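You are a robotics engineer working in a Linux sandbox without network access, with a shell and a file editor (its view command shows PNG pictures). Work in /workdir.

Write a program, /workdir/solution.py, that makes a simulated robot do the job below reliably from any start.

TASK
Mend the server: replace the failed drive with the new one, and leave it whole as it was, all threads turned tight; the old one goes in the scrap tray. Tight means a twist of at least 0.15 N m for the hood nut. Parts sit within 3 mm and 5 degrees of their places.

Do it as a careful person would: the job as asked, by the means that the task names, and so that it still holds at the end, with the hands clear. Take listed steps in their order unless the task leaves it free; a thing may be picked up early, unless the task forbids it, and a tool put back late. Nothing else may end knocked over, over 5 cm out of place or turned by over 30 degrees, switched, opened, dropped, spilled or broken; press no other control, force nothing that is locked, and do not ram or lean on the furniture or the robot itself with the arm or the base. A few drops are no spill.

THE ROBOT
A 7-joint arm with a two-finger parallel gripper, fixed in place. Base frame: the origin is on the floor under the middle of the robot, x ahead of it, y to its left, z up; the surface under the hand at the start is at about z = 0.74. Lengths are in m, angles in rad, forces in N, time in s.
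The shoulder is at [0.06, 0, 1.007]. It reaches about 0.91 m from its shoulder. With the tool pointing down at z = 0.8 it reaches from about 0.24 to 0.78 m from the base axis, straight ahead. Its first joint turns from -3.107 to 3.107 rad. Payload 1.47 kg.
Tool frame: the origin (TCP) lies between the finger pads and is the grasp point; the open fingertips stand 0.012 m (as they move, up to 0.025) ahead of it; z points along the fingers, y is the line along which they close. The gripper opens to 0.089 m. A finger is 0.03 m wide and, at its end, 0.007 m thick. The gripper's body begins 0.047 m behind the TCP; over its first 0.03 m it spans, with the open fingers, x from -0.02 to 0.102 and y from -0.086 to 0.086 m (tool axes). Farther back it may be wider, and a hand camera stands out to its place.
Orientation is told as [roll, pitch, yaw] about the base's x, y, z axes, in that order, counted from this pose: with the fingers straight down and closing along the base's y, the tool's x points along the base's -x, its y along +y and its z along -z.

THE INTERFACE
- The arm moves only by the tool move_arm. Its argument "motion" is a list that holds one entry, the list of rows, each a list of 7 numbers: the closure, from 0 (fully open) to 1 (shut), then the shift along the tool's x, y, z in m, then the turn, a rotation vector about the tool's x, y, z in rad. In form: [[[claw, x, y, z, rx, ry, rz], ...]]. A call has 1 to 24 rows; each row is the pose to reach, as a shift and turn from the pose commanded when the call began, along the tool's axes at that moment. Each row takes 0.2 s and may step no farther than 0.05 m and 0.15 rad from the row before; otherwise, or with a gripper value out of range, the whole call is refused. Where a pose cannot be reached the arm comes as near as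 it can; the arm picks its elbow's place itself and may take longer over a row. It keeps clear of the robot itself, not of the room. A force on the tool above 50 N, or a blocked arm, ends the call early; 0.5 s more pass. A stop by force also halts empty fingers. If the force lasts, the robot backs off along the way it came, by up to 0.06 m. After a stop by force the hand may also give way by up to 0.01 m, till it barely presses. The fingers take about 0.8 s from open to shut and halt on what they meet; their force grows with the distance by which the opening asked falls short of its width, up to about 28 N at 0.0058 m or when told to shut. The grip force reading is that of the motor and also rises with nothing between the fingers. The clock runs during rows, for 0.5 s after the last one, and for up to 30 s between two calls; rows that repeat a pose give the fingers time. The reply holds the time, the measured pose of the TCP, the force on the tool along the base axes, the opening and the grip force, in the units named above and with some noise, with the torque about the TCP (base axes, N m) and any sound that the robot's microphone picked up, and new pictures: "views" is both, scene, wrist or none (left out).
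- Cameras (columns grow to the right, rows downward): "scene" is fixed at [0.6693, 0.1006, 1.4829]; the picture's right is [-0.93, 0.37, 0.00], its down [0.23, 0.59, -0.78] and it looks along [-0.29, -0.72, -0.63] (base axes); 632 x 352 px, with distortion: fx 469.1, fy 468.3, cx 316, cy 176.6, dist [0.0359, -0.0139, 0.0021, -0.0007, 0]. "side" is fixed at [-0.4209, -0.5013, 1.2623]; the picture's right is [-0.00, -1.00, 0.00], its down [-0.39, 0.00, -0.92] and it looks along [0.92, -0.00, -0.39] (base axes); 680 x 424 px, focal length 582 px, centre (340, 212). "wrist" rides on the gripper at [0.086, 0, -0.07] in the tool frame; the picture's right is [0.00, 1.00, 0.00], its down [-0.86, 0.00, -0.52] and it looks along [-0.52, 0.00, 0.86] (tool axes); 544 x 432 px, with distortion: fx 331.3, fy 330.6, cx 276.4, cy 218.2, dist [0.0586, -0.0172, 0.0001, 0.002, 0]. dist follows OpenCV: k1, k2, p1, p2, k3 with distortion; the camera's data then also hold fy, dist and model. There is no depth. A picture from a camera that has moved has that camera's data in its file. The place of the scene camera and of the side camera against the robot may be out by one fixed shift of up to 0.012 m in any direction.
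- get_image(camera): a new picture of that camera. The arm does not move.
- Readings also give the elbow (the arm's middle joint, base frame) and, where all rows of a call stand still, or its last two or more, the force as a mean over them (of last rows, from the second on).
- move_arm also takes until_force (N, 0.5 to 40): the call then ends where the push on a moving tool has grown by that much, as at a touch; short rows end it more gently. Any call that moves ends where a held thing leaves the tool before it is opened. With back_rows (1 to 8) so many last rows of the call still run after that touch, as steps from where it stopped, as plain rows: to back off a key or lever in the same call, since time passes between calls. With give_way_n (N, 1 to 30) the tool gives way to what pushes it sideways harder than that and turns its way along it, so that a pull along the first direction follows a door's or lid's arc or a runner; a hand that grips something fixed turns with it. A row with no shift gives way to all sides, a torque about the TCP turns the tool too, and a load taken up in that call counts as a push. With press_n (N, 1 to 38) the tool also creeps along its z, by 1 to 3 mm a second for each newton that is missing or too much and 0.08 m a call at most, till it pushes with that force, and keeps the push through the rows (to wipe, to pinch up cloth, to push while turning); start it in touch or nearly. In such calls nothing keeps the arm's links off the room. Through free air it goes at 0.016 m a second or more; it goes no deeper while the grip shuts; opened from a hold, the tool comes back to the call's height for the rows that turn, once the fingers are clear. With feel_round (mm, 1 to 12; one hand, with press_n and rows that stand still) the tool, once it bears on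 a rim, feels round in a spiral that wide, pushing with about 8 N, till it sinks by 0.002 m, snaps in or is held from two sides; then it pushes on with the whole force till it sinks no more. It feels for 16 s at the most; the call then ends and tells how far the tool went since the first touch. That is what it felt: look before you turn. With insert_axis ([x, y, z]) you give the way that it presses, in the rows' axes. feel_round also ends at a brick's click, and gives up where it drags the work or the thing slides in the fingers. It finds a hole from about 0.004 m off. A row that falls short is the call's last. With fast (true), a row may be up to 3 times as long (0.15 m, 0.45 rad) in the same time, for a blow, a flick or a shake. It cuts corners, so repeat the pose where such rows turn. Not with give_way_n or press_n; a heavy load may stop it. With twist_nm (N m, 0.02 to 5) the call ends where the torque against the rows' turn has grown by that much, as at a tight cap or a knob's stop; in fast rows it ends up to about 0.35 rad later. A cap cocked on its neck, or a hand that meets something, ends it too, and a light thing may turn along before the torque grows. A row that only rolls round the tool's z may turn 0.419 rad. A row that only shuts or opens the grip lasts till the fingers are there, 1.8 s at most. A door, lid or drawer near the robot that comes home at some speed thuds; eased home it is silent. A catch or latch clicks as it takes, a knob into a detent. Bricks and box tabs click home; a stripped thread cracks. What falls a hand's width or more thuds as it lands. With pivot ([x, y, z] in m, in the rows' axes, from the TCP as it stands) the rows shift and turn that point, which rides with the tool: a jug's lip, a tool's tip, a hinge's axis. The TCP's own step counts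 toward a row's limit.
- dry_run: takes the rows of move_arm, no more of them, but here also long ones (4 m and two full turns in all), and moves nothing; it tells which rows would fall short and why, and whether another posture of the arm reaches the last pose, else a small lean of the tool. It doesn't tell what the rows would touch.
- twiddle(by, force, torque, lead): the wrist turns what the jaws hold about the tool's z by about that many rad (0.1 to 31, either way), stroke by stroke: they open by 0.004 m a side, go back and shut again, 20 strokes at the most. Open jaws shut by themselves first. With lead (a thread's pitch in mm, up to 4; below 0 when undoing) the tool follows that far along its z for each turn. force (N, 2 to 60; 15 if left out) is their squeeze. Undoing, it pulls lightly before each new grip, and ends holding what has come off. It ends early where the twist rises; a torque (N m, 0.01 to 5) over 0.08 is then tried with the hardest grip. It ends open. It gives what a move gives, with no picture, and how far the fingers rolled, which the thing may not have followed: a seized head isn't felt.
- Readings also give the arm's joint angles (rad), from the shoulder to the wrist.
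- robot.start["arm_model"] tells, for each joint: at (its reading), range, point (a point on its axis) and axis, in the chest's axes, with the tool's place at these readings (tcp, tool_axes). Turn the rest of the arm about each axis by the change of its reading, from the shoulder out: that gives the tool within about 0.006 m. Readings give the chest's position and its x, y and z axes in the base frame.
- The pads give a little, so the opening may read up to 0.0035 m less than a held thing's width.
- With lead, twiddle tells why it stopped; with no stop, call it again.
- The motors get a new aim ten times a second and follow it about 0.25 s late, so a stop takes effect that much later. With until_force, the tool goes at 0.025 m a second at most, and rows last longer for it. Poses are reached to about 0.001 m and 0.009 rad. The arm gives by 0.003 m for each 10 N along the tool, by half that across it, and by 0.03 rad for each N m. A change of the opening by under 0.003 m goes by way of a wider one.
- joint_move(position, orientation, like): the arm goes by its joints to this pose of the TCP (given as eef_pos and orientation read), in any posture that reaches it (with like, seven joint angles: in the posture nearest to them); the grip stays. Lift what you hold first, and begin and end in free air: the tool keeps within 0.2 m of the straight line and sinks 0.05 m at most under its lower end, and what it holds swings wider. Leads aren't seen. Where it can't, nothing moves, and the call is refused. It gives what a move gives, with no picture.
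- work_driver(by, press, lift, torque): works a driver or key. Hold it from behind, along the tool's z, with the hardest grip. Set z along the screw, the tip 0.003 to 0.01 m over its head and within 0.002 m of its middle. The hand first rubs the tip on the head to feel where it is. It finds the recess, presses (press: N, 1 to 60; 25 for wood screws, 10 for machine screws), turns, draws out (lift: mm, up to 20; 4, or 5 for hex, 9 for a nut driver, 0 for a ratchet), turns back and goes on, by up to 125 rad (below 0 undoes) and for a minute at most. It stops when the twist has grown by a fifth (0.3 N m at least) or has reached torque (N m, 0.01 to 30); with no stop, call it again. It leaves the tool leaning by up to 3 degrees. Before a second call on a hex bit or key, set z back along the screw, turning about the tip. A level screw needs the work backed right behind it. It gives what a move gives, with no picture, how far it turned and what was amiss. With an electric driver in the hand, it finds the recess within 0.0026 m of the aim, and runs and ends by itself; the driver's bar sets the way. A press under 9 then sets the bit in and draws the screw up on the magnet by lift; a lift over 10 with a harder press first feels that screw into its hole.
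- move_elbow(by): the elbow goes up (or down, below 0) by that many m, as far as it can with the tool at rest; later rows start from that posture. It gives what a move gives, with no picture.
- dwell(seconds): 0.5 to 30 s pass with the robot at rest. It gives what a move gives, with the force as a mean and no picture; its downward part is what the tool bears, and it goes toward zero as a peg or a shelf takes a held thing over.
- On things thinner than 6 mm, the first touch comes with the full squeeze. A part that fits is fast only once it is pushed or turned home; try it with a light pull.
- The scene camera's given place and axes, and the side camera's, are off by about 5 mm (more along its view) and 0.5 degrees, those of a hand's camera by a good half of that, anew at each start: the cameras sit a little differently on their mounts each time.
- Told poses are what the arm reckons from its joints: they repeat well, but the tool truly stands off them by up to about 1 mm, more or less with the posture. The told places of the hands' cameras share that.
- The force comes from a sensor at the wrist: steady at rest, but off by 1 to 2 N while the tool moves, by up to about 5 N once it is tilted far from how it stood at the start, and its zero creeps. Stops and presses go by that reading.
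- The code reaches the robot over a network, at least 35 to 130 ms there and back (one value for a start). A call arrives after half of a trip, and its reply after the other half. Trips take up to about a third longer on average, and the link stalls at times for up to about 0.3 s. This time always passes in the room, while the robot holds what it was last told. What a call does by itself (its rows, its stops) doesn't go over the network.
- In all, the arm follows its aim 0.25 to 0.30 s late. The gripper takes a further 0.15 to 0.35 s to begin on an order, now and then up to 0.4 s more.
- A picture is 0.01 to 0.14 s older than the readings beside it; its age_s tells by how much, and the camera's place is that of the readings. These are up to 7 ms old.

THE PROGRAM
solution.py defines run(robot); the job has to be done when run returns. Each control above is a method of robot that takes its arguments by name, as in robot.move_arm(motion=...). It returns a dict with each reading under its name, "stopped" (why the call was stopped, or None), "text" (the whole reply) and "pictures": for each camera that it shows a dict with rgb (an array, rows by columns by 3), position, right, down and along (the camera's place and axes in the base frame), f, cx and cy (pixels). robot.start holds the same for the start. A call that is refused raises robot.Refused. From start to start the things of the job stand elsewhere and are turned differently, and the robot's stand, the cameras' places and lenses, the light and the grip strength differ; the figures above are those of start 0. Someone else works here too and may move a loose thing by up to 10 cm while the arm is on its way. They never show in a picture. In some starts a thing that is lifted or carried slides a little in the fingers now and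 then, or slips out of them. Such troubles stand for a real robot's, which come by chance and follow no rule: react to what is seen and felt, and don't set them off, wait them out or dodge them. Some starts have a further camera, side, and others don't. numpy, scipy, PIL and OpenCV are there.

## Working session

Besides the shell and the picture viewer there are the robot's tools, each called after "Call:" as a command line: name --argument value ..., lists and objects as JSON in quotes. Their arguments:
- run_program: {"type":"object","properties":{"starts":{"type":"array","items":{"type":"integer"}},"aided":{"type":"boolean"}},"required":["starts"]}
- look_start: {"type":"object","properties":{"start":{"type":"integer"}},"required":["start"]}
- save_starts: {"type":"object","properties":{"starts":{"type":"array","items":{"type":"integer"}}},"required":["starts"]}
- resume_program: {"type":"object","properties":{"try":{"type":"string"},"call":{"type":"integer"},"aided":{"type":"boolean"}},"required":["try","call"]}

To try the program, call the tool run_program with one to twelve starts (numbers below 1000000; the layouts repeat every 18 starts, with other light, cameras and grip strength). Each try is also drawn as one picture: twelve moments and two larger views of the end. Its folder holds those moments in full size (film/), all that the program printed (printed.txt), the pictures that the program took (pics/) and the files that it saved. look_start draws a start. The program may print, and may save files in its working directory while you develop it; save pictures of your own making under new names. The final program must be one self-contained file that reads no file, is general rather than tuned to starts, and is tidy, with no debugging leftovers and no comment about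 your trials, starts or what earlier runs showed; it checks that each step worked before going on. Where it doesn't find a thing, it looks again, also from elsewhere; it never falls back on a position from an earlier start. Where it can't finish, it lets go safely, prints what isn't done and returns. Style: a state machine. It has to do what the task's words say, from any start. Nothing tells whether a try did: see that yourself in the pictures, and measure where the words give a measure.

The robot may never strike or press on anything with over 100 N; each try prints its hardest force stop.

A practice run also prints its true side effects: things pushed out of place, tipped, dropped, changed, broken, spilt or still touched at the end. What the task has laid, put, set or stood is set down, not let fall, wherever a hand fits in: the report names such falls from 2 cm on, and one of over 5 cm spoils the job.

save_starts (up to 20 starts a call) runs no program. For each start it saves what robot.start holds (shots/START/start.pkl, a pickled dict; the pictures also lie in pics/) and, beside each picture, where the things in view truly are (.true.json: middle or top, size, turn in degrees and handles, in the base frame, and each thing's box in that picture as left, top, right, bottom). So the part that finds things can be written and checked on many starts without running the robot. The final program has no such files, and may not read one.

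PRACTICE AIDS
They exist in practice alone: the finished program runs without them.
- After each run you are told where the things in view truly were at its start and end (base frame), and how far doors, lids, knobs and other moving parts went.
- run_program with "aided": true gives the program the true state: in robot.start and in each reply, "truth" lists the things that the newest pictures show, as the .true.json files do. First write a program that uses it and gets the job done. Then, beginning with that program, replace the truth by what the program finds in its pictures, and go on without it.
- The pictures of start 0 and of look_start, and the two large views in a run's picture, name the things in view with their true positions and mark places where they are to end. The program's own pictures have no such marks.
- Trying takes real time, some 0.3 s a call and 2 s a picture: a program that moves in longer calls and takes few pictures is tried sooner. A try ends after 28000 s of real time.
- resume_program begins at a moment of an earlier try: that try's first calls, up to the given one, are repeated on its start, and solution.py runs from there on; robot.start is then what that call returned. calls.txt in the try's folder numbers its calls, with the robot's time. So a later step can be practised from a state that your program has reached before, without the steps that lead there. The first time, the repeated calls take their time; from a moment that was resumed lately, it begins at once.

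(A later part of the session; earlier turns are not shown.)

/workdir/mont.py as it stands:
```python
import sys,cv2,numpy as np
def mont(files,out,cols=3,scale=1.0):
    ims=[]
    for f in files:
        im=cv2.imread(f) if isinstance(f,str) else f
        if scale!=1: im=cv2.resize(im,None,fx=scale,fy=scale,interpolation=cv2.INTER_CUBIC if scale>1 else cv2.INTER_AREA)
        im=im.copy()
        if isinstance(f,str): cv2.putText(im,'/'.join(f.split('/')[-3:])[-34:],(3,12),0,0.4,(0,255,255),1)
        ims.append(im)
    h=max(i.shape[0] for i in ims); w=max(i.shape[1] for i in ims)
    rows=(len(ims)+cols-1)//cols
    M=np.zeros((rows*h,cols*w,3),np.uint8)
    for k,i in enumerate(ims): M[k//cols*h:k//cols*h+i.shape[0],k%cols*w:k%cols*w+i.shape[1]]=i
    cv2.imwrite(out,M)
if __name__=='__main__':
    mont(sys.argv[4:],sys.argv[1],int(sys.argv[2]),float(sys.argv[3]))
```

```bash
mkdir -p /workdir/dev && cd /workdir && cat > dev/v1.py <<'E'
import math
import cv2
import numpy as np
from scipy.ndimage import gaussian_filter1d
from scipy.spatial.transform import Rotation

UP = np.array([0.0, 0.0, 1.0])
FINGERS_DOWN = np.diag([-1.0, 1.0, -1.0])
def rot(vector): return Rotation.from_rotvec(vector).as_matrix()
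def unit(v): return v / np.maximum(np.linalg.norm(v, axis=-1, keepdims=True), 1e-12)

class Pose:
    def __init__(self, p, R=np.eye(3)):
        self.p, self.R = np.array(p, float), np.array(R, float)
    @staticmethod
    def level(p, yaw): return Pose(p, rot(UP * yaw))
    def __call__(self, points): return np.asarray(points, float) @ self.R.T + self.p
    def __matmul__(self, other): return Pose(self(other.p), self.R @ other.R)
    def inverse(self): return Pose(-self.R.T @ self.p, self.R.T)
    def nudged(self, d): return self @ Pose(d[:3], rot(d[3:]))
    @property
    def yaw(self): return math.atan2(self.R[1, 0], self.R[0, 0])
    @property
    def vec(self): return np.r_[self.p*1000, np.degrees(Rotation.from_matrix(self.R).as_euler('xyz'))]

class View:
    def __init__(self, picture, mount=np.zeros(6)):
        self.rgb = picture['rgb'].astype(np.float32)
        axes = np.array([picture['right'], picture['down'], picture['along']]).T
        self.told = Pose(picture['position'], Rotation.from_matrix(axes).as_matrix())
        self.pose = self.told.nudged(mount)
        self.K = np.array([[picture['f'], 0, picture['cx']], [0, picture.get('fy', picture['f']), picture['cy']], [0, 0, 1.0]])
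        self.dist = np.array(picture.get('dist', np.zeros(5)), float)
    def project(self, points):
        c = self.pose.inverse()(points)
        z = np.maximum(c[..., 2], 1e-3)
        x, y = np.clip(c[..., 0] / z, -1.5, 1.5), np.clip(c[..., 1] / z, -1.5, 1.5)
        k1, k2, p1, p2, k3 = self.dist
        r2 = x * x + y * y
        g = 1 + r2 * (k1 + r2 * (k2 + r2 * k3))
        u = x * g + 2 * p1 * x * y + p2 * (r2 + 2 * x * x)
        v = y * g + 2 * p2 * x * y + p1 * (r2 + 2 * y * y)
        return np.stack([u * self.K[0, 0] + self.K[0, 2], v * self.K[1, 1] + self.K[1, 2]], -1)
    def on_level(self, pixels, z):
        n = cv2.undistortPoints(np.array(pixels, float).reshape(-1, 1, 2), self.K, self.dist).reshape(-1, 2)
        rays = np.c_[n, np.ones(len(n))] @ self.pose.R.T
        return self.pose.p + rays * (z - self.pose.p[2]) / rays[:, 2:]
    def sample(self, image, pixels):
        p = np.asarray(pixels, np.float32)
        flat = p.reshape(len(p), -1, 2)
        out = cv2.remap(image, flat[..., 0].copy(), flat[..., 1].copy(), cv2.INTER_LINEAR, borderMode=cv2.BORDER_REPLICATE)
        return out.reshape(p.shape[:-1] + image.shape[2:])
    def inside(self, pixels, margin=3):
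        h, w = self.rgb.shape[:2]
        return (pixels[..., 0] > margin) & (pixels[..., 0] < w - 1 - margin) & (pixels[..., 1] > margin) & (pixels[..., 1] < h - 1 - margin)

def line(a, b, bright, n, colour):
    a, b = np.array(a, float), np.array(b, float)
    t = (np.arange(n)[:, None] + 1) / (n + 1)
    return np.c_[a + t * (b - a), np.tile([*unit(b - a), *bright, *colour], (n, 1))]
def rectangle(cx, cy, hx, hy, z, sign, spacing, colour):
    c = [(cx - hx, cy - hy, z), (cx + hx, cy - hy, z), (cx + hx, cy + hy, z), (cx - hx, cy + hy, z)]
    inward = [(0, 1, 0), (-1, 0, 0), (0, -1, 0), (1, 0, 0)]
    return np.vstack([line(c[i], c[(i + 1) % 4], sign * np.array(inward[i]), max(2, int(2 * (hx, hy)[i % 2] / spacing)), colour) for i in range(4)])
def circle(cx, cy, r, z, sign, n, colour):
    a = np.arange(n) * 2 * math.pi / n
    out = np.c_[np.cos(a), np.sin(a), 0 * a]
    return np.c_[out * r + (cx, cy, z), np.cross(UP, out), -sign * out, np.tile(colour, (n, 1))]

def find_edges(view, pose, edges, reach, contrast=2.0):
    points = edges[:, :3]
    uv = view.project(pose(points))
    along = unit(view.project(pose(points + 1e-4 * edges[:, 3:6])) - uv)
    normal = along[:, ::-1] * (1, -1)
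    bright = view.project(pose(points + 1e-4 * edges[:, 6:9])) - uv
    normal *= np.sign((normal * bright).sum(1))[:, None]
    steps = np.arange(-reach - 3, reach + 3.1, 0.5)
    grid = uv[:, None, None] + steps[:, None, None] * normal[:, None, None] + np.array([-1.5, -0.5, 0.5, 1.5])[:, None] * along[:, None, None]
    profile = (view.sample(view.rgb, grid).mean(2) * edges[:, None, 9:12]).sum(2)
    slope = 2 * gaussian_filter1d(profile, 1.6, axis=1, order=1)[:, 5:-5]
    steps = steps[5:-5]
    peaks = (slope[:, 1:-1] >= slope[:, :-2]) & (slope[:, 1:-1] > slope[:, 2:])
    score = np.where(peaks, slope[:, 1:-1] * (1 - 0.5 * (steps[1:-1] / reach) ** 2), 0)
    k = score.argmax(1) + 1
    rows = np.arange(len(k))
    a, b, c = slope[rows, k - 1], slope[rows, k], slope[rows, k + 1]
    offset = steps[k] + 0.25 * (a - c) / np.minimum(a - 2 * b + c, -1e-6)
    found = uv + normal * offset[:, None]
    seen = view.inside(uv)
    good = seen & view.inside(found) & (score.max(1) > contrast)
    return points[good], found[good], normal[good], seen.sum()

def solve(residuals, x, spread, scale, x0=None):
    x0 = np.zeros(len(x)) if x0 is None else x0
    spread = np.array(spread, float)
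    free = np.flatnonzero(spread)
    x = x.copy()
    for _ in range(4):
        r = residuals(x)
        J = np.stack([(residuals(x + 1e-6 * np.eye(len(x))[i]) - r) / 1e-6 for i in free], 1)
        w = 1 / (1 + (r / scale) ** 2) ** 2
        prior = 1 / spread[free] ** 2
        H = (J.T * w) @ J + np.diag(prior)
        x[free] -= np.linalg.solve(H, (J.T * w) @ r + prior * (x - x0)[free])
    solve.cov=np.linalg.inv(H)
    return x

def fit(view, guess, edges, spread, reaches=(10, 5, 3, 2)):
    x = np.zeros(6)
    for reach in reaches:
        points, found, normal, seen = find_edges(view, guess.nudged(x), edges, reach)
        if len(points) < 6: return guess, 0.0
        res = lambda d: ((view.project(guess.nudged(d)(points)) - found) * normal).sum(1)
        x = solve(res, x, spread, reach / 2)
    fit.last=(points,found,normal,res(x))
    return guess.nudged(x), (np.abs(res(x)) < 1).sum() / seen

def draw(view, pose, edges, z=2, img=None, found=None):
    im = cv2.resize((255*(view.rgb/255)**0.7).astype(np.uint8)[:, :, ::-1], None, fx=z, fy=z, interpolation=cv2.INTER_CUBIC) if img is None else img
    for u in view.project(pose(edges[:, :3])): cv2.circle(im, tuple(np.round(((u + .5) * z - .5)*16).astype(int)), 16, (0, 0, 255), -1, cv2.LINE_AA, 4)
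    if found is not None:
        for u in found: cv2.circle(im, tuple(np.round(((u + .5) * z - .5)*16).astype(int)), 12, (0, 255, 0), -1, cv2.LINE_AA, 4)
    return im
E
cat > dev/t1.py <<'E'
import sys; sys.path[:0]=['/workdir','/workdir/dev']
from v1 import *; import pickle
np.set_printoptions(precision=2,suppress=True,linewidth=200)
BLUE=(0,0,1)
HOOD=rectangle(0,0,0.082,0.052,0,1,0.004,BLUE)
def load(s,k): return pickle.load(open(f'/workdir/runs/009_start{s}/{k}.pkl','rb'))
def truth(d,n):
    return [t for t in d['truth'] if t['name']==n][0]
M={}
for s in [0,1,2,3,5,6,7,8,9,10,11,12]:
    D=[load(s,k) for k in ['h0','h1','h2','h3']]
    t=truth(D[0],'server hood'); T=Pose.level([*t['centre'][:2],0.89],math.radians(t['yaw']))
    V=[View(d['pic']) for d in D]
    P=[fit(v,T,HOOD,[.01,.01,.01,.03,.03,.05],(14,8,4,2))[0] for v in V]
    x=np.zeros(14)
    E=[find_edges(v,p,HOOD,2) for v,p in zip(V,P)]
    def res(x):
        out=[]
        for v,(pts,f,n,_) in zip(V,E):
            v.pose=v.told.nudged(x[:6])
            out.append(((v.project(T.nudged(x[6:12])(pts*[1+x[13],1,1]))-f)*n).sum(1)-x[12])
        return np.concatenate(out)
    for sz,sb in [(0.02,0),(0.02,1),(0,0),(0,1)]:
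        x=np.zeros(14)
        for sc in [20,5,1,0.6]: x=solve(res,x,[.005]*3+[.02]*3+[.02,.02,sz,0,0,.1,sb,0],sc)
        r=res(x)
        print(s,'cam',x[:3]*1e3,np.degrees(x[3:6]),'hood',x[6:9]*1e3,'%.2f'%np.degrees(x[11]),'bias %.2f'%x[12],'med|r| %.3f'%np.median(abs(r)),len(r),'sd',np.sqrt(np.diag(solve.cov))[:3]*1e3)
    M[s]=x
pickle.dump(M,open('/workdir/tmp/mounts.pkl','wb'))
E
python dev/t1.py
```

```text
0 cam [ 1.93 -1.52  1.42] [-0.16  0.16 -0.19] hood [ 0.02 -0.99 -0.58] 0.15 bias 0.00 med|r| 0.097 530 sd [0.3  0.58 0.45]
0 cam [ 1.95 -1.54  1.11] [-0.18  0.16 -0.17] hood [ 0.02 -0.99 -0.74] 0.14 bias 0.24 med|r| 0.071 530 sd [0.3  0.58 0.47]
0 cam [ 1.94 -0.91  0.92] [-0.08  0.16 -0.19] hood [ 0.02 -0.99  0.  ] 0.15 bias 0.00 med|r| 0.107 530 sd [0.3  0.2  0.09]
0 cam [ 1.95 -0.75  0.51] [-0.06  0.16 -0.17] hood [ 0.02 -1.    0.  ] 0.13 bias 0.23 med|r| 0.092 530 sd [0.3  0.21 0.23]
1 cam [ 0.8   0.44 -0.08] [-0.15  0.05 -0.38] hood [ 0.78 -0.52 -0.33] 0.04 bias 0.00 med|r| 0.112 530 sd [0.31 0.65 0.49]
1 cam [ 0.8   0.44 -0.09] [-0.15  0.05 -0.38] hood [ 0.78 -0.52 -0.33] 0.04 bias 0.00 med|r| 0.111 530 sd [0.31 0.65 0.53]
1 cam [ 0.79  0.81 -0.37] [-0.09  0.06 -0.39] hood [ 0.78 -0.52  0.  ] 0.05 bias 0.00 med|r| 0.115 530 sd [0.31 0.21 0.1 ]
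1 cam [ 0.79  0.81 -0.37] [-0.09  0.06 -0.39] hood [ 0.78 -0.52  0.  ] 0.05 bias 0.00 med|r| 0.115 530 sd [0.31 0.23 0.26]
2 cam [-1.32 -2.49 -3.7 ] [ 0.03 -0.35  0.07] hood [-0.2   0.07  0.72] -0.43 bias 0.00 med|r| 0.139 530 sd [0.35 0.63 0.5 ]
2 cam [-1.38 -2.42 -4.21] [ 0.03 -0.34  0.02] hood [-0.19  0.07  0.55] -0.37 bias 0.34 med|r| 0.098 530 sd [0.34 0.63 0.53]
2 cam [-1.32 -3.26 -3.08] [-0.07 -0.36  0.1 ] hood [-0.2   0.08  0.  ] -0.46 bias 0.00 med|r| 0.137 530 sd [0.35 0.22 0.1 ]
2 cam [-1.36 -3.03 -3.75] [-0.05 -0.35  0.07] hood [-0.2   0.08  0.  ] -0.42 bias 0.35 med|r| 0.103 530 sd [0.34 0.21 0.25]
3 cam [-2.3   1.11 -3.54] [-0.04 -0.19  0.21] hood [-1.13  0.59  0.4 ] 0.09 bias 0.00 med|r| 0.154 530 sd [0.32 0.71 0.52]
3 cam [-2.26  1.05 -3.84] [-0.06 -0.21  0.3 ] hood [-1.13  0.58  0.16] 0.01 bias 0.25 med|r| 0.116 530 sd [0.31 0.7  0.55]
3 cam [-2.3   0.64 -3.21] [-0.11 -0.19  0.23] hood [-1.13  0.59  0.  ] 0.06 bias 0.00 med|r| 0.151 530 sd [0.31 0.21 0.1 ]
3 cam [-2.26  0.87 -3.72] [-0.09 -0.21  0.3 ] hood [-1.13  0.58  0.  ] 0.00 bias 0.25 med|r| 0.115 530 sd [0.31 0.22 0.25]
5 cam [-0.12 -1.5   1.5 ] [-0.42 -0.01  0.48] hood [ 0.62  0.24 -0.79] -0.34 bias 0.00 med|r| 0.144 530 sd [0.32 0.65 0.5 ]
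5 cam [ 0.02 -1.4   0.95] [-0.42 -0.08  0.72] hood [ 0.58  0.23 -0.9 ] -0.60 bias 0.29 med|r| 0.112 530 sd [0.3  0.65 0.53]
5 cam [-0.14 -0.62  0.78] [-0.29 -0.03  0.61] hood [0.62 0.24 0.  ] -0.47 bias 0.00 med|r| 0.165 530 sd [0.32 0.21 0.1 ]
5 cam [-0.02 -0.33  0.11] [-0.26 -0.09  0.84] hood [0.57 0.21 0.  ] -0.73 bias 0.30 med|r| 0.137 530 sd [0.3  0.22 0.25]
6 cam [ 1.55 -0.6   0.25] [-0.4  -0.03 -0.31] hood [-0.99 -0.06  0.59] 0.24 bias 0.00 med|r| 0.125 530 sd [0.3  0.61 0.47]
6 cam [ 1.56 -0.66  0.05] [-0.42 -0.03 -0.3 ] hood [-0.99 -0.07  0.43] 0.23 bias 0.18 med|r| 0.104 530 sd [0.3  0.61 0.49]
6 cam [ 1.56 -1.24  0.76] [-0.5  -0.03 -0.3 ] hood [-0.99 -0.05  0.  ] 0.22 bias 0.00 med|r| 0.126 530 sd [0.3  0.2  0.09]
6 cam [ 1.55 -1.12  0.39] [-0.49 -0.03 -0.3 ] hood [-0.98 -0.06  0.  ] 0.23 bias 0.20 med|r| 0.098 530 sd [0.3  0.21 0.23]
7 cam [1.56 0.35 4.73] [-0.18  0.25  0.41] hood [-0.93 -0.4   0.03] -0.59 bias 0.00 med|r| 0.110 530 sd [0.29 0.61 0.46]
7 cam [1.56 0.3  4.71] [-0.19  0.25  0.42] hood [-0.93 -0.4  -0.04] -0.61 bias 0.05 med|r| 0.111 530 sd [0.29 0.61 0.48]
7 cam [1.56 0.32 4.75] [-0.18  0.25  0.41] hood [-0.93 -0.4   0.  ] -0.60 bias 0.00 med|r| 0.112 530 sd [0.29 0.19 0.09]
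7 cam [1.56 0.34 4.68] [-0.18  0.25  0.41] hood [-0.93 -0.4   0.  ] -0.60 bias 0.04 med|r| 0.110 530 sd [0.29 0.2  0.22]
8 cam [0.06 4.84 8.83] [-0.11  0.02 -0.73] hood [-0.11  0.38  0.05] 0.66 bias 0.00 med|r| 0.113 504 sd [0.27 0.63 0.46]
8 cam [0.07 4.8  8.77] [-0.12  0.02 -0.76] hood [-0.13  0.38 -0.01] 0.68 bias 0.06 med|r| 0.109 504 sd [0.27 0.63 0.49]
8 cam [0.06 4.78 8.87] [-0.11  0.02 -0.74] hood [-0.11  0.38  0.  ] 0.66 bias 0.00 med|r| 0.110 504 sd [0.27 0.19 0.1 ]
8 cam [0.07 4.81 8.76] [-0.11  0.02 -0.75] hood [-0.13  0.38  0.  ] 0.68 bias 0.06 med|r| 0.110 504 sd [0.27 0.2  0.25]
9 cam [ 0.92 -2.85  3.41] [0.   0.24 0.41] hood [ 0.32 -1.33 -0.3 ] -0.20 bias 0.00 med|r| 0.132 530 sd [0.33 0.6  0.47]
9 cam [ 1.03 -2.84  3.07] [-0.    0.19  0.56] hood [ 0.3  -1.34 -0.47] -0.35 bias 0.25 med|r| 0.119 530 sd [0.31 0.59 0.49]
9 cam [ 0.92 -2.54  3.15] [0.05 0.23 0.42] hood [ 0.32 -1.33  0.  ] -0.21 bias 0.00 med|r| 0.130 530 sd [0.33 0.2  0.09]
9 cam [ 1.02 -2.33  2.7 ] [0.07 0.19 0.54] hood [ 0.3  -1.34  0.  ] -0.34 bias 0.24 med|r| 0.133 530 sd [0.31 0.21 0.24]
10 cam [ 3.93 -1.5   4.45] [ 0.1  -0.63 -0.02] hood [ 0.74 -0.77  0.2 ] -0.06 bias 0.00 med|r| 0.121 530 sd [0.31 0.59 0.46]
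10 cam [ 3.97 -1.48  4.15] [ 0.09 -0.64  0.03] hood [ 0.73 -0.78  0.09] -0.11 bias 0.21 med|r| 0.094 530 sd [0.3  0.59 0.48]
10 cam [ 3.93 -1.72  4.62] [ 0.07 -0.62 -0.02] hood [ 0.74 -0.76  0.  ] -0.06 bias 0.00 med|r| 0.127 530 sd [0.31 0.19 0.09]
10 cam [ 3.97 -1.58  4.22] [ 0.08 -0.64  0.02] hood [ 0.73 -0.77  0.  ] -0.11 bias 0.22 med|r| 0.093 530 sd [0.3  0.2  0.23]
11 cam [ 0.02 -0.53  1.36] [-0.15 -0.25 -0.04] hood [1.97 0.93 1.07] -0.05 bias 0.00 med|r| 0.115 530 sd [0.32 0.7  0.53]
11 cam [-0.   -0.53  1.22] [-0.16 -0.25 -0.04] hood [1.97 0.92 1.02] -0.05 bias 0.10 med|r| 0.097 530 sd [0.31 0.7  0.55]
11 cam [ 0.22 -1.87  2.38] [-0.36 -0.27 -0.1 ] hood [1.97 0.97 0.  ] 0.03 bias 0.00 med|r| 0.116 530 sd [0.32 0.2  0.1 ]
11 cam [ 0.16 -1.78  2.18] [-0.35 -0.26 -0.12] hood [1.98 0.96 0.  ] 0.05 bias 0.10 med|r| 0.110 530 sd [0.31 0.21 0.24]
12 cam [-0.47  1.39 -3.14] [-0.08  0.35 -0.72] hood [-0.66 -0.47 -1.11] 0.72 bias 0.00 med|r| 0.132 530 sd [0.3  0.68 0.5 ]
12 cam [-0.46  1.5  -3.47] [-0.07  0.33 -0.64] hood [-0.66 -0.47 -1.18] 0.65 bias 0.20 med|r| 0.133 530 sd [0.31 0.68 0.54]
12 cam [-0.51  2.65 -4.05] [ 0.11  0.38 -0.88] hood [-0.66 -0.47  0.  ] 0.87 bias 0.00 med|r| 0.145 530 sd [0.3  0.22 0.1 ]
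12 cam [-0.47  2.84 -4.42] [ 0.13  0.35 -0.77] hood [-0.67 -0.47  0.  ] 0.77 bias 0.18 med|r| 0.130 530 sd [0.31 0.23 0.26]
```

```bash
cd /workdir && cat > dev/common.py <<'E'
import sys; sys.path[:0]=['/workdir','/workdir/dev']
from v1 import *; import pickle
from mont import mont
np.set_printoptions(precision=2,suppress=True,linewidth=200)
SS=[0,1,2,3,5,6,7,8,9,10,11,12]
def load(s,k): return pickle.load(open(f'/workdir/runs/009_start{s}/{k}.pkl','rb'))
def truth(d,n): return [t for t in d['truth'] if t['name']==n][0]
M=pickle.load(open('/workdir/tmp/mounts.pkl','rb'))
def view(s,k):
    d=load(s,k); v=View(d['pic'],M[s][:6]); v.tool=Pose(d['eef'],Rotation.from_euler('xyz',d['ori']).as_matrix()@FINGERS_DOWN); v.truth=d['truth']; return v
def server(s):
    t=truth(load(s,'h0'),'server hood'); T=Pose.level([*t['centre'][:2],0.89],math.radians(t['yaw'])).nudged(M[s][6:12])
    T.p[2]=0; return T
def ortho(v,F,z,xr,yr,res=0.0001,g=0.55,plane='xy'):
    xs=np.arange(xr[0],xr[1],res); ys=np.arange(yr[1],yr[0],-res)
    X,Y=np.meshgrid(xs,ys); Zz=np.full_like(X,z)
    P=np.stack({'xy':[X,Y,Zz],'yz':[Zz,X,Y],'xz':[X,Zz,Y]}[plane],-1)
    uv=v.project(F(P)).astype(np.float32)
    im=cv2.remap(v.rgb,uv[...,0],uv[...,1],cv2.INTER_CUBIC)[:,:,::-1].clip(0,255)
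    im=np.ascontiguousarray((255*(im/255.)**g).astype(np.uint8))
    for x in np.arange(np.ceil(xr[0]*100),xr[1]*100):
        u=int(round((x/100-xr[0])/res)); cv2.line(im,(u,0),(u,10),(0,255,255),1); cv2.putText(im,str(int(x*10)),(u-10,22),0,0.4,(0,255,255),1)
        for y in np.arange(np.ceil(yr[0]*100),yr[1]*100):
            w=int(round((yr[1]-y/100)/res)); cv2.circle(im,(u,w),1,(0,255,255),-1)
    for y in np.arange(np.ceil(yr[0]*100),yr[1]*100):
        w=int(round((yr[1]-y/100)/res)); cv2.putText(im,str(int(y*10)),(2,w+4),0,0.4,(0,255,255),1)
    return im
E
cat > dev/t2.py <<'E'
from common import *
s=11; F=server(s)
mont([ortho(view(s,'o0'),F,0.884,(-.095,.095),(-.065,.065),0.0002),ortho(view(s,'o0'),F,0.858,(-.095,.095),(-.065,.065),0.0002),ortho(view(s,'d6'),F,0.858,(-.095,.095),(-.065,.065),0.0002),ortho(view(s,'d5'),F,0.858,(-.095,.095),(-.065,.065),0.0002),ortho(view(s,'o1'),F,0.858,(-.095,.095),(-.065,.065),0.0002),ortho(view(s,'d3'),F,0.858,(-.095,.095),(-.065,.065),0.0002)],'tmp/m1.png',2)
E
python dev/t2.py
```

```text
(no output)
```

View /workdir/tmp/m1.png

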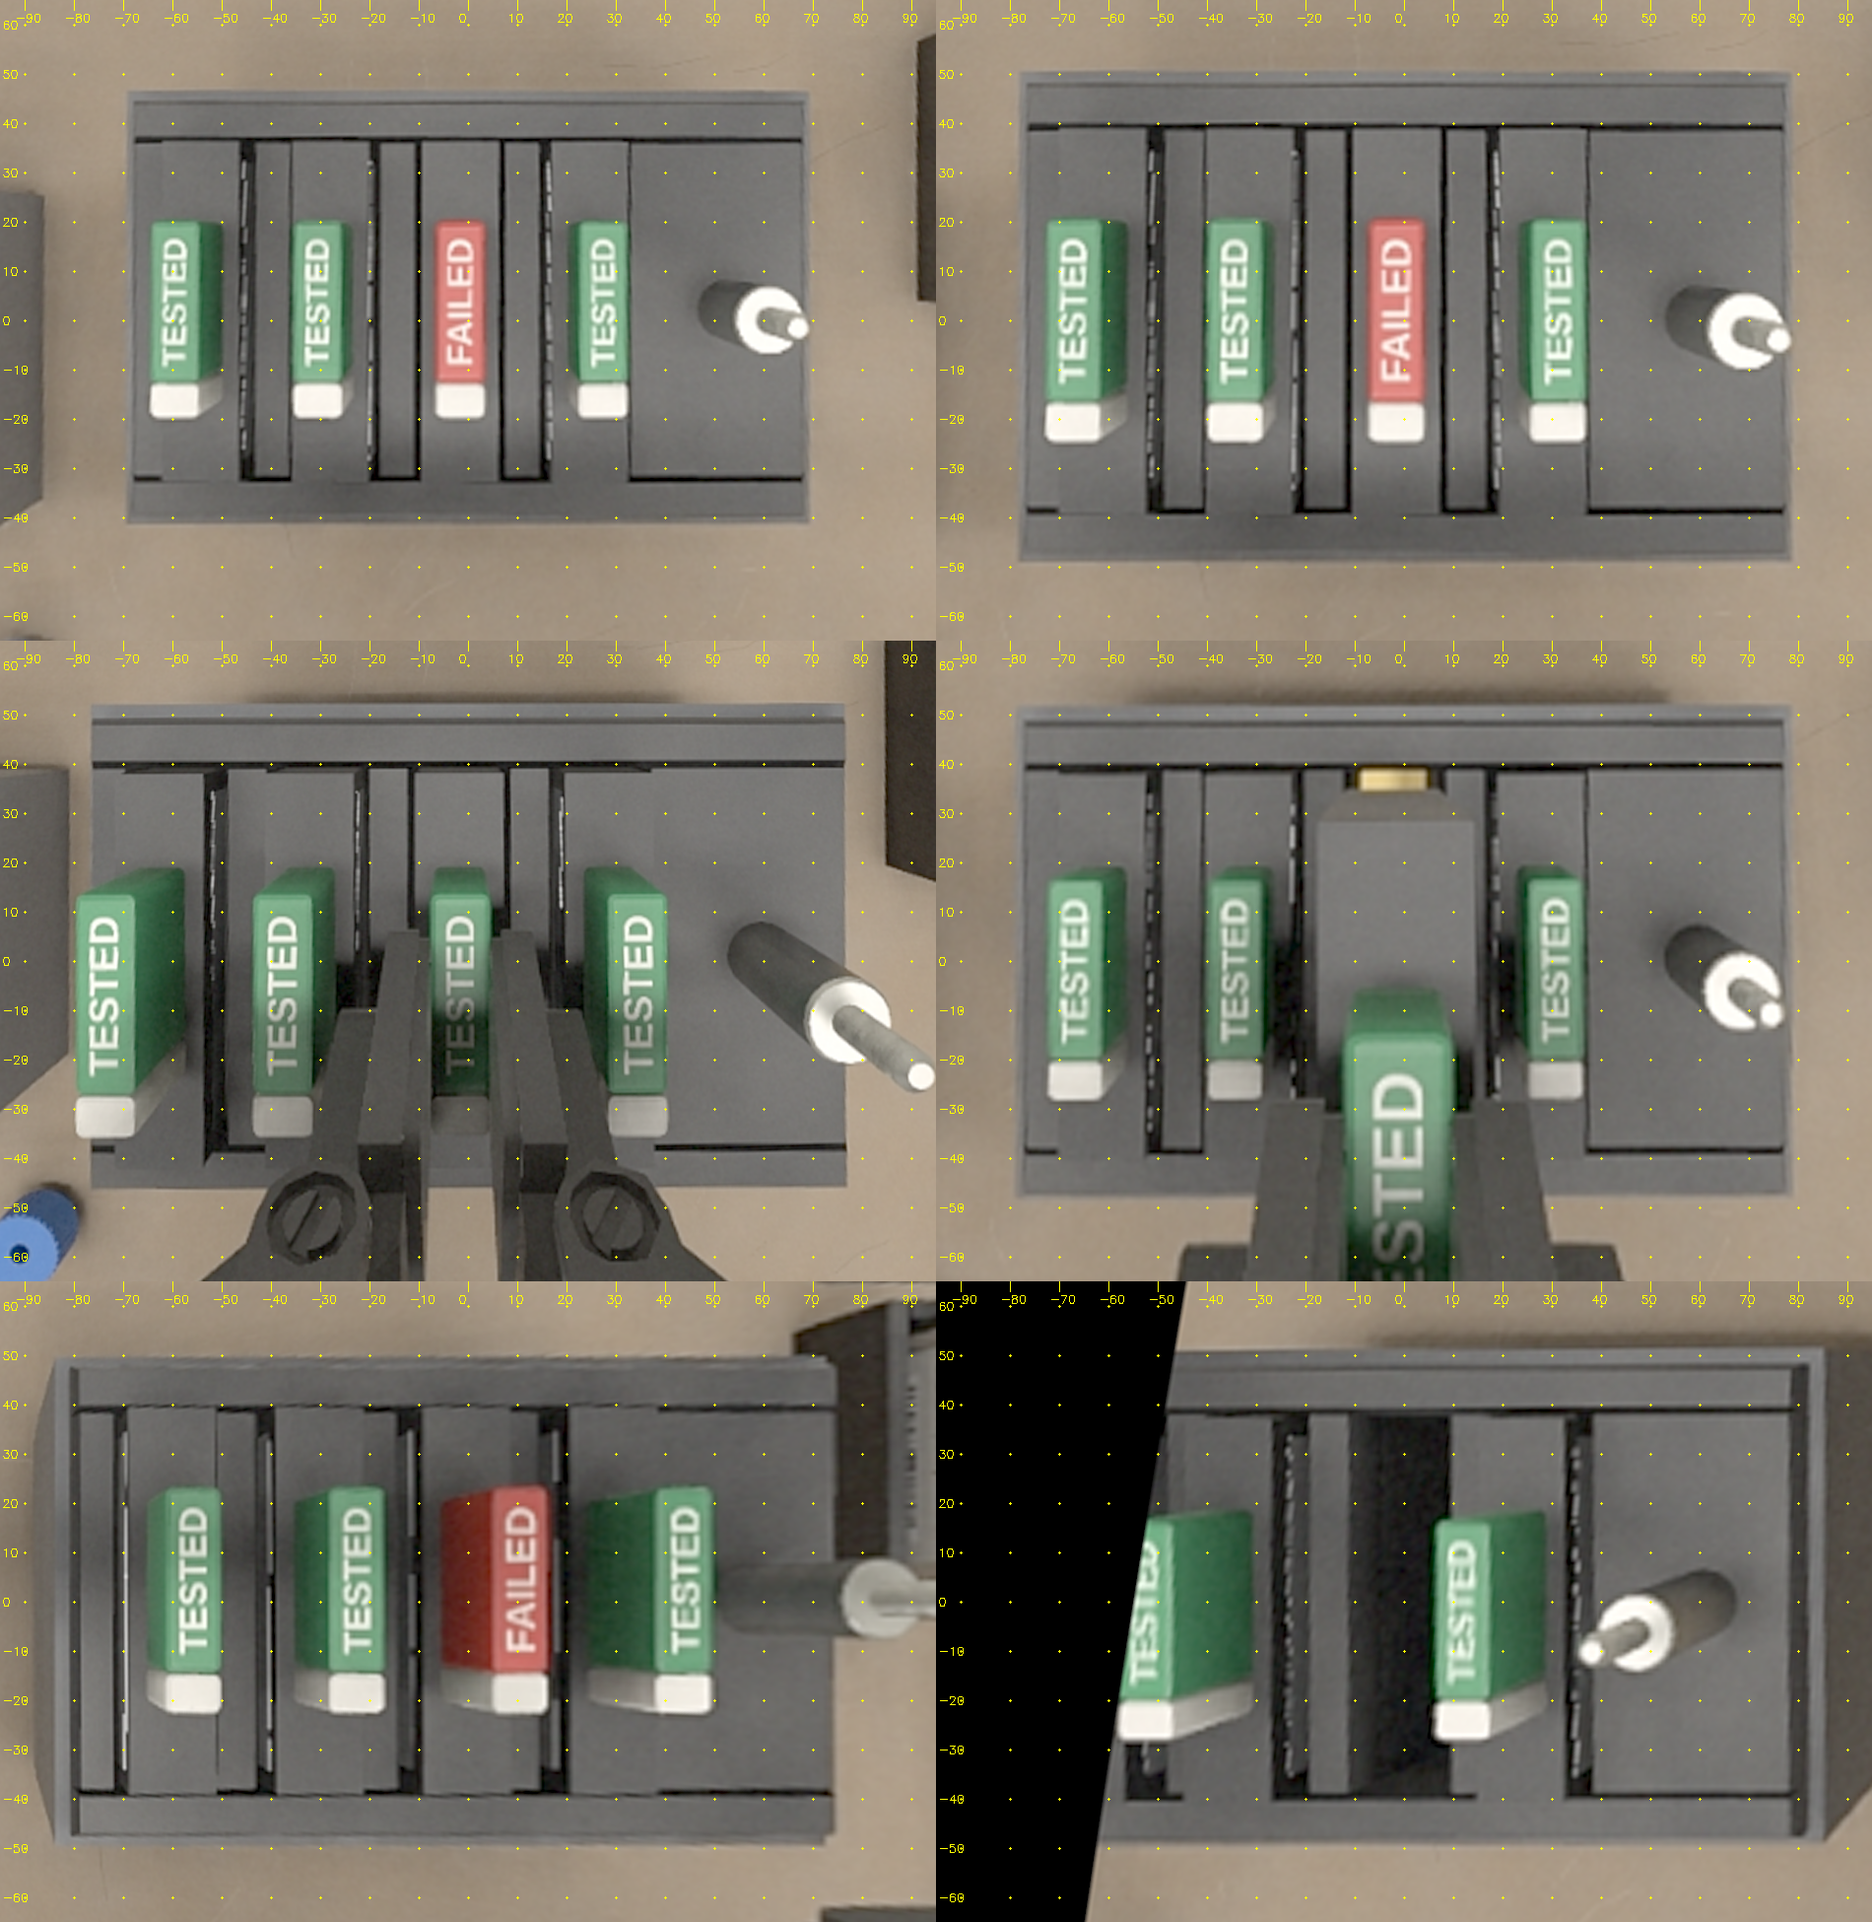

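```bash
cd /workdir && cat > dev/t3.py <<'E'
from common import *
def crop(v,c,r,z=5,g=0.55):
    u=v.project(np.array(c)); x,y=int(u[0]),int(u[1])
    im=cv2.copyMakeBorder(v.rgb,200,200,200,200,cv2.BORDER_CONSTANT)[y-r+200:y+r+200,x-r+200:x+r+200,::-1]
    return cv2.resize((255*(im/255)**g).astype(np.uint8),None,fx=z,fy=z,interpolation=cv2.INTER_CUBIC)
ims=[]
for s in [11,2]:
    F=server(s)
    for k in ['d0','d1','d2','d3']:
        v=view(s,k); c=F([0.17,0.04,0.85]) if k!='d3' else v.tool([0.02,0,0.05])
        ims.append(crop(v,c,95,2.5))
    for k in ['h2','n0','n1','n2','m1','m2','m4','k6']:
        v=view(s,k); c=F([0.06,0,0.9]) if k in('h2','n0','n1','k6') else v.tool([0,0,0.018]) if k!='m1' else F([-.15,-.13,0.76])
        ims.append(crop(v,c,59,4))
mont(ims,'tmp/m1.png',4)
E
python dev/t3.py
```

```text
(no output)
```

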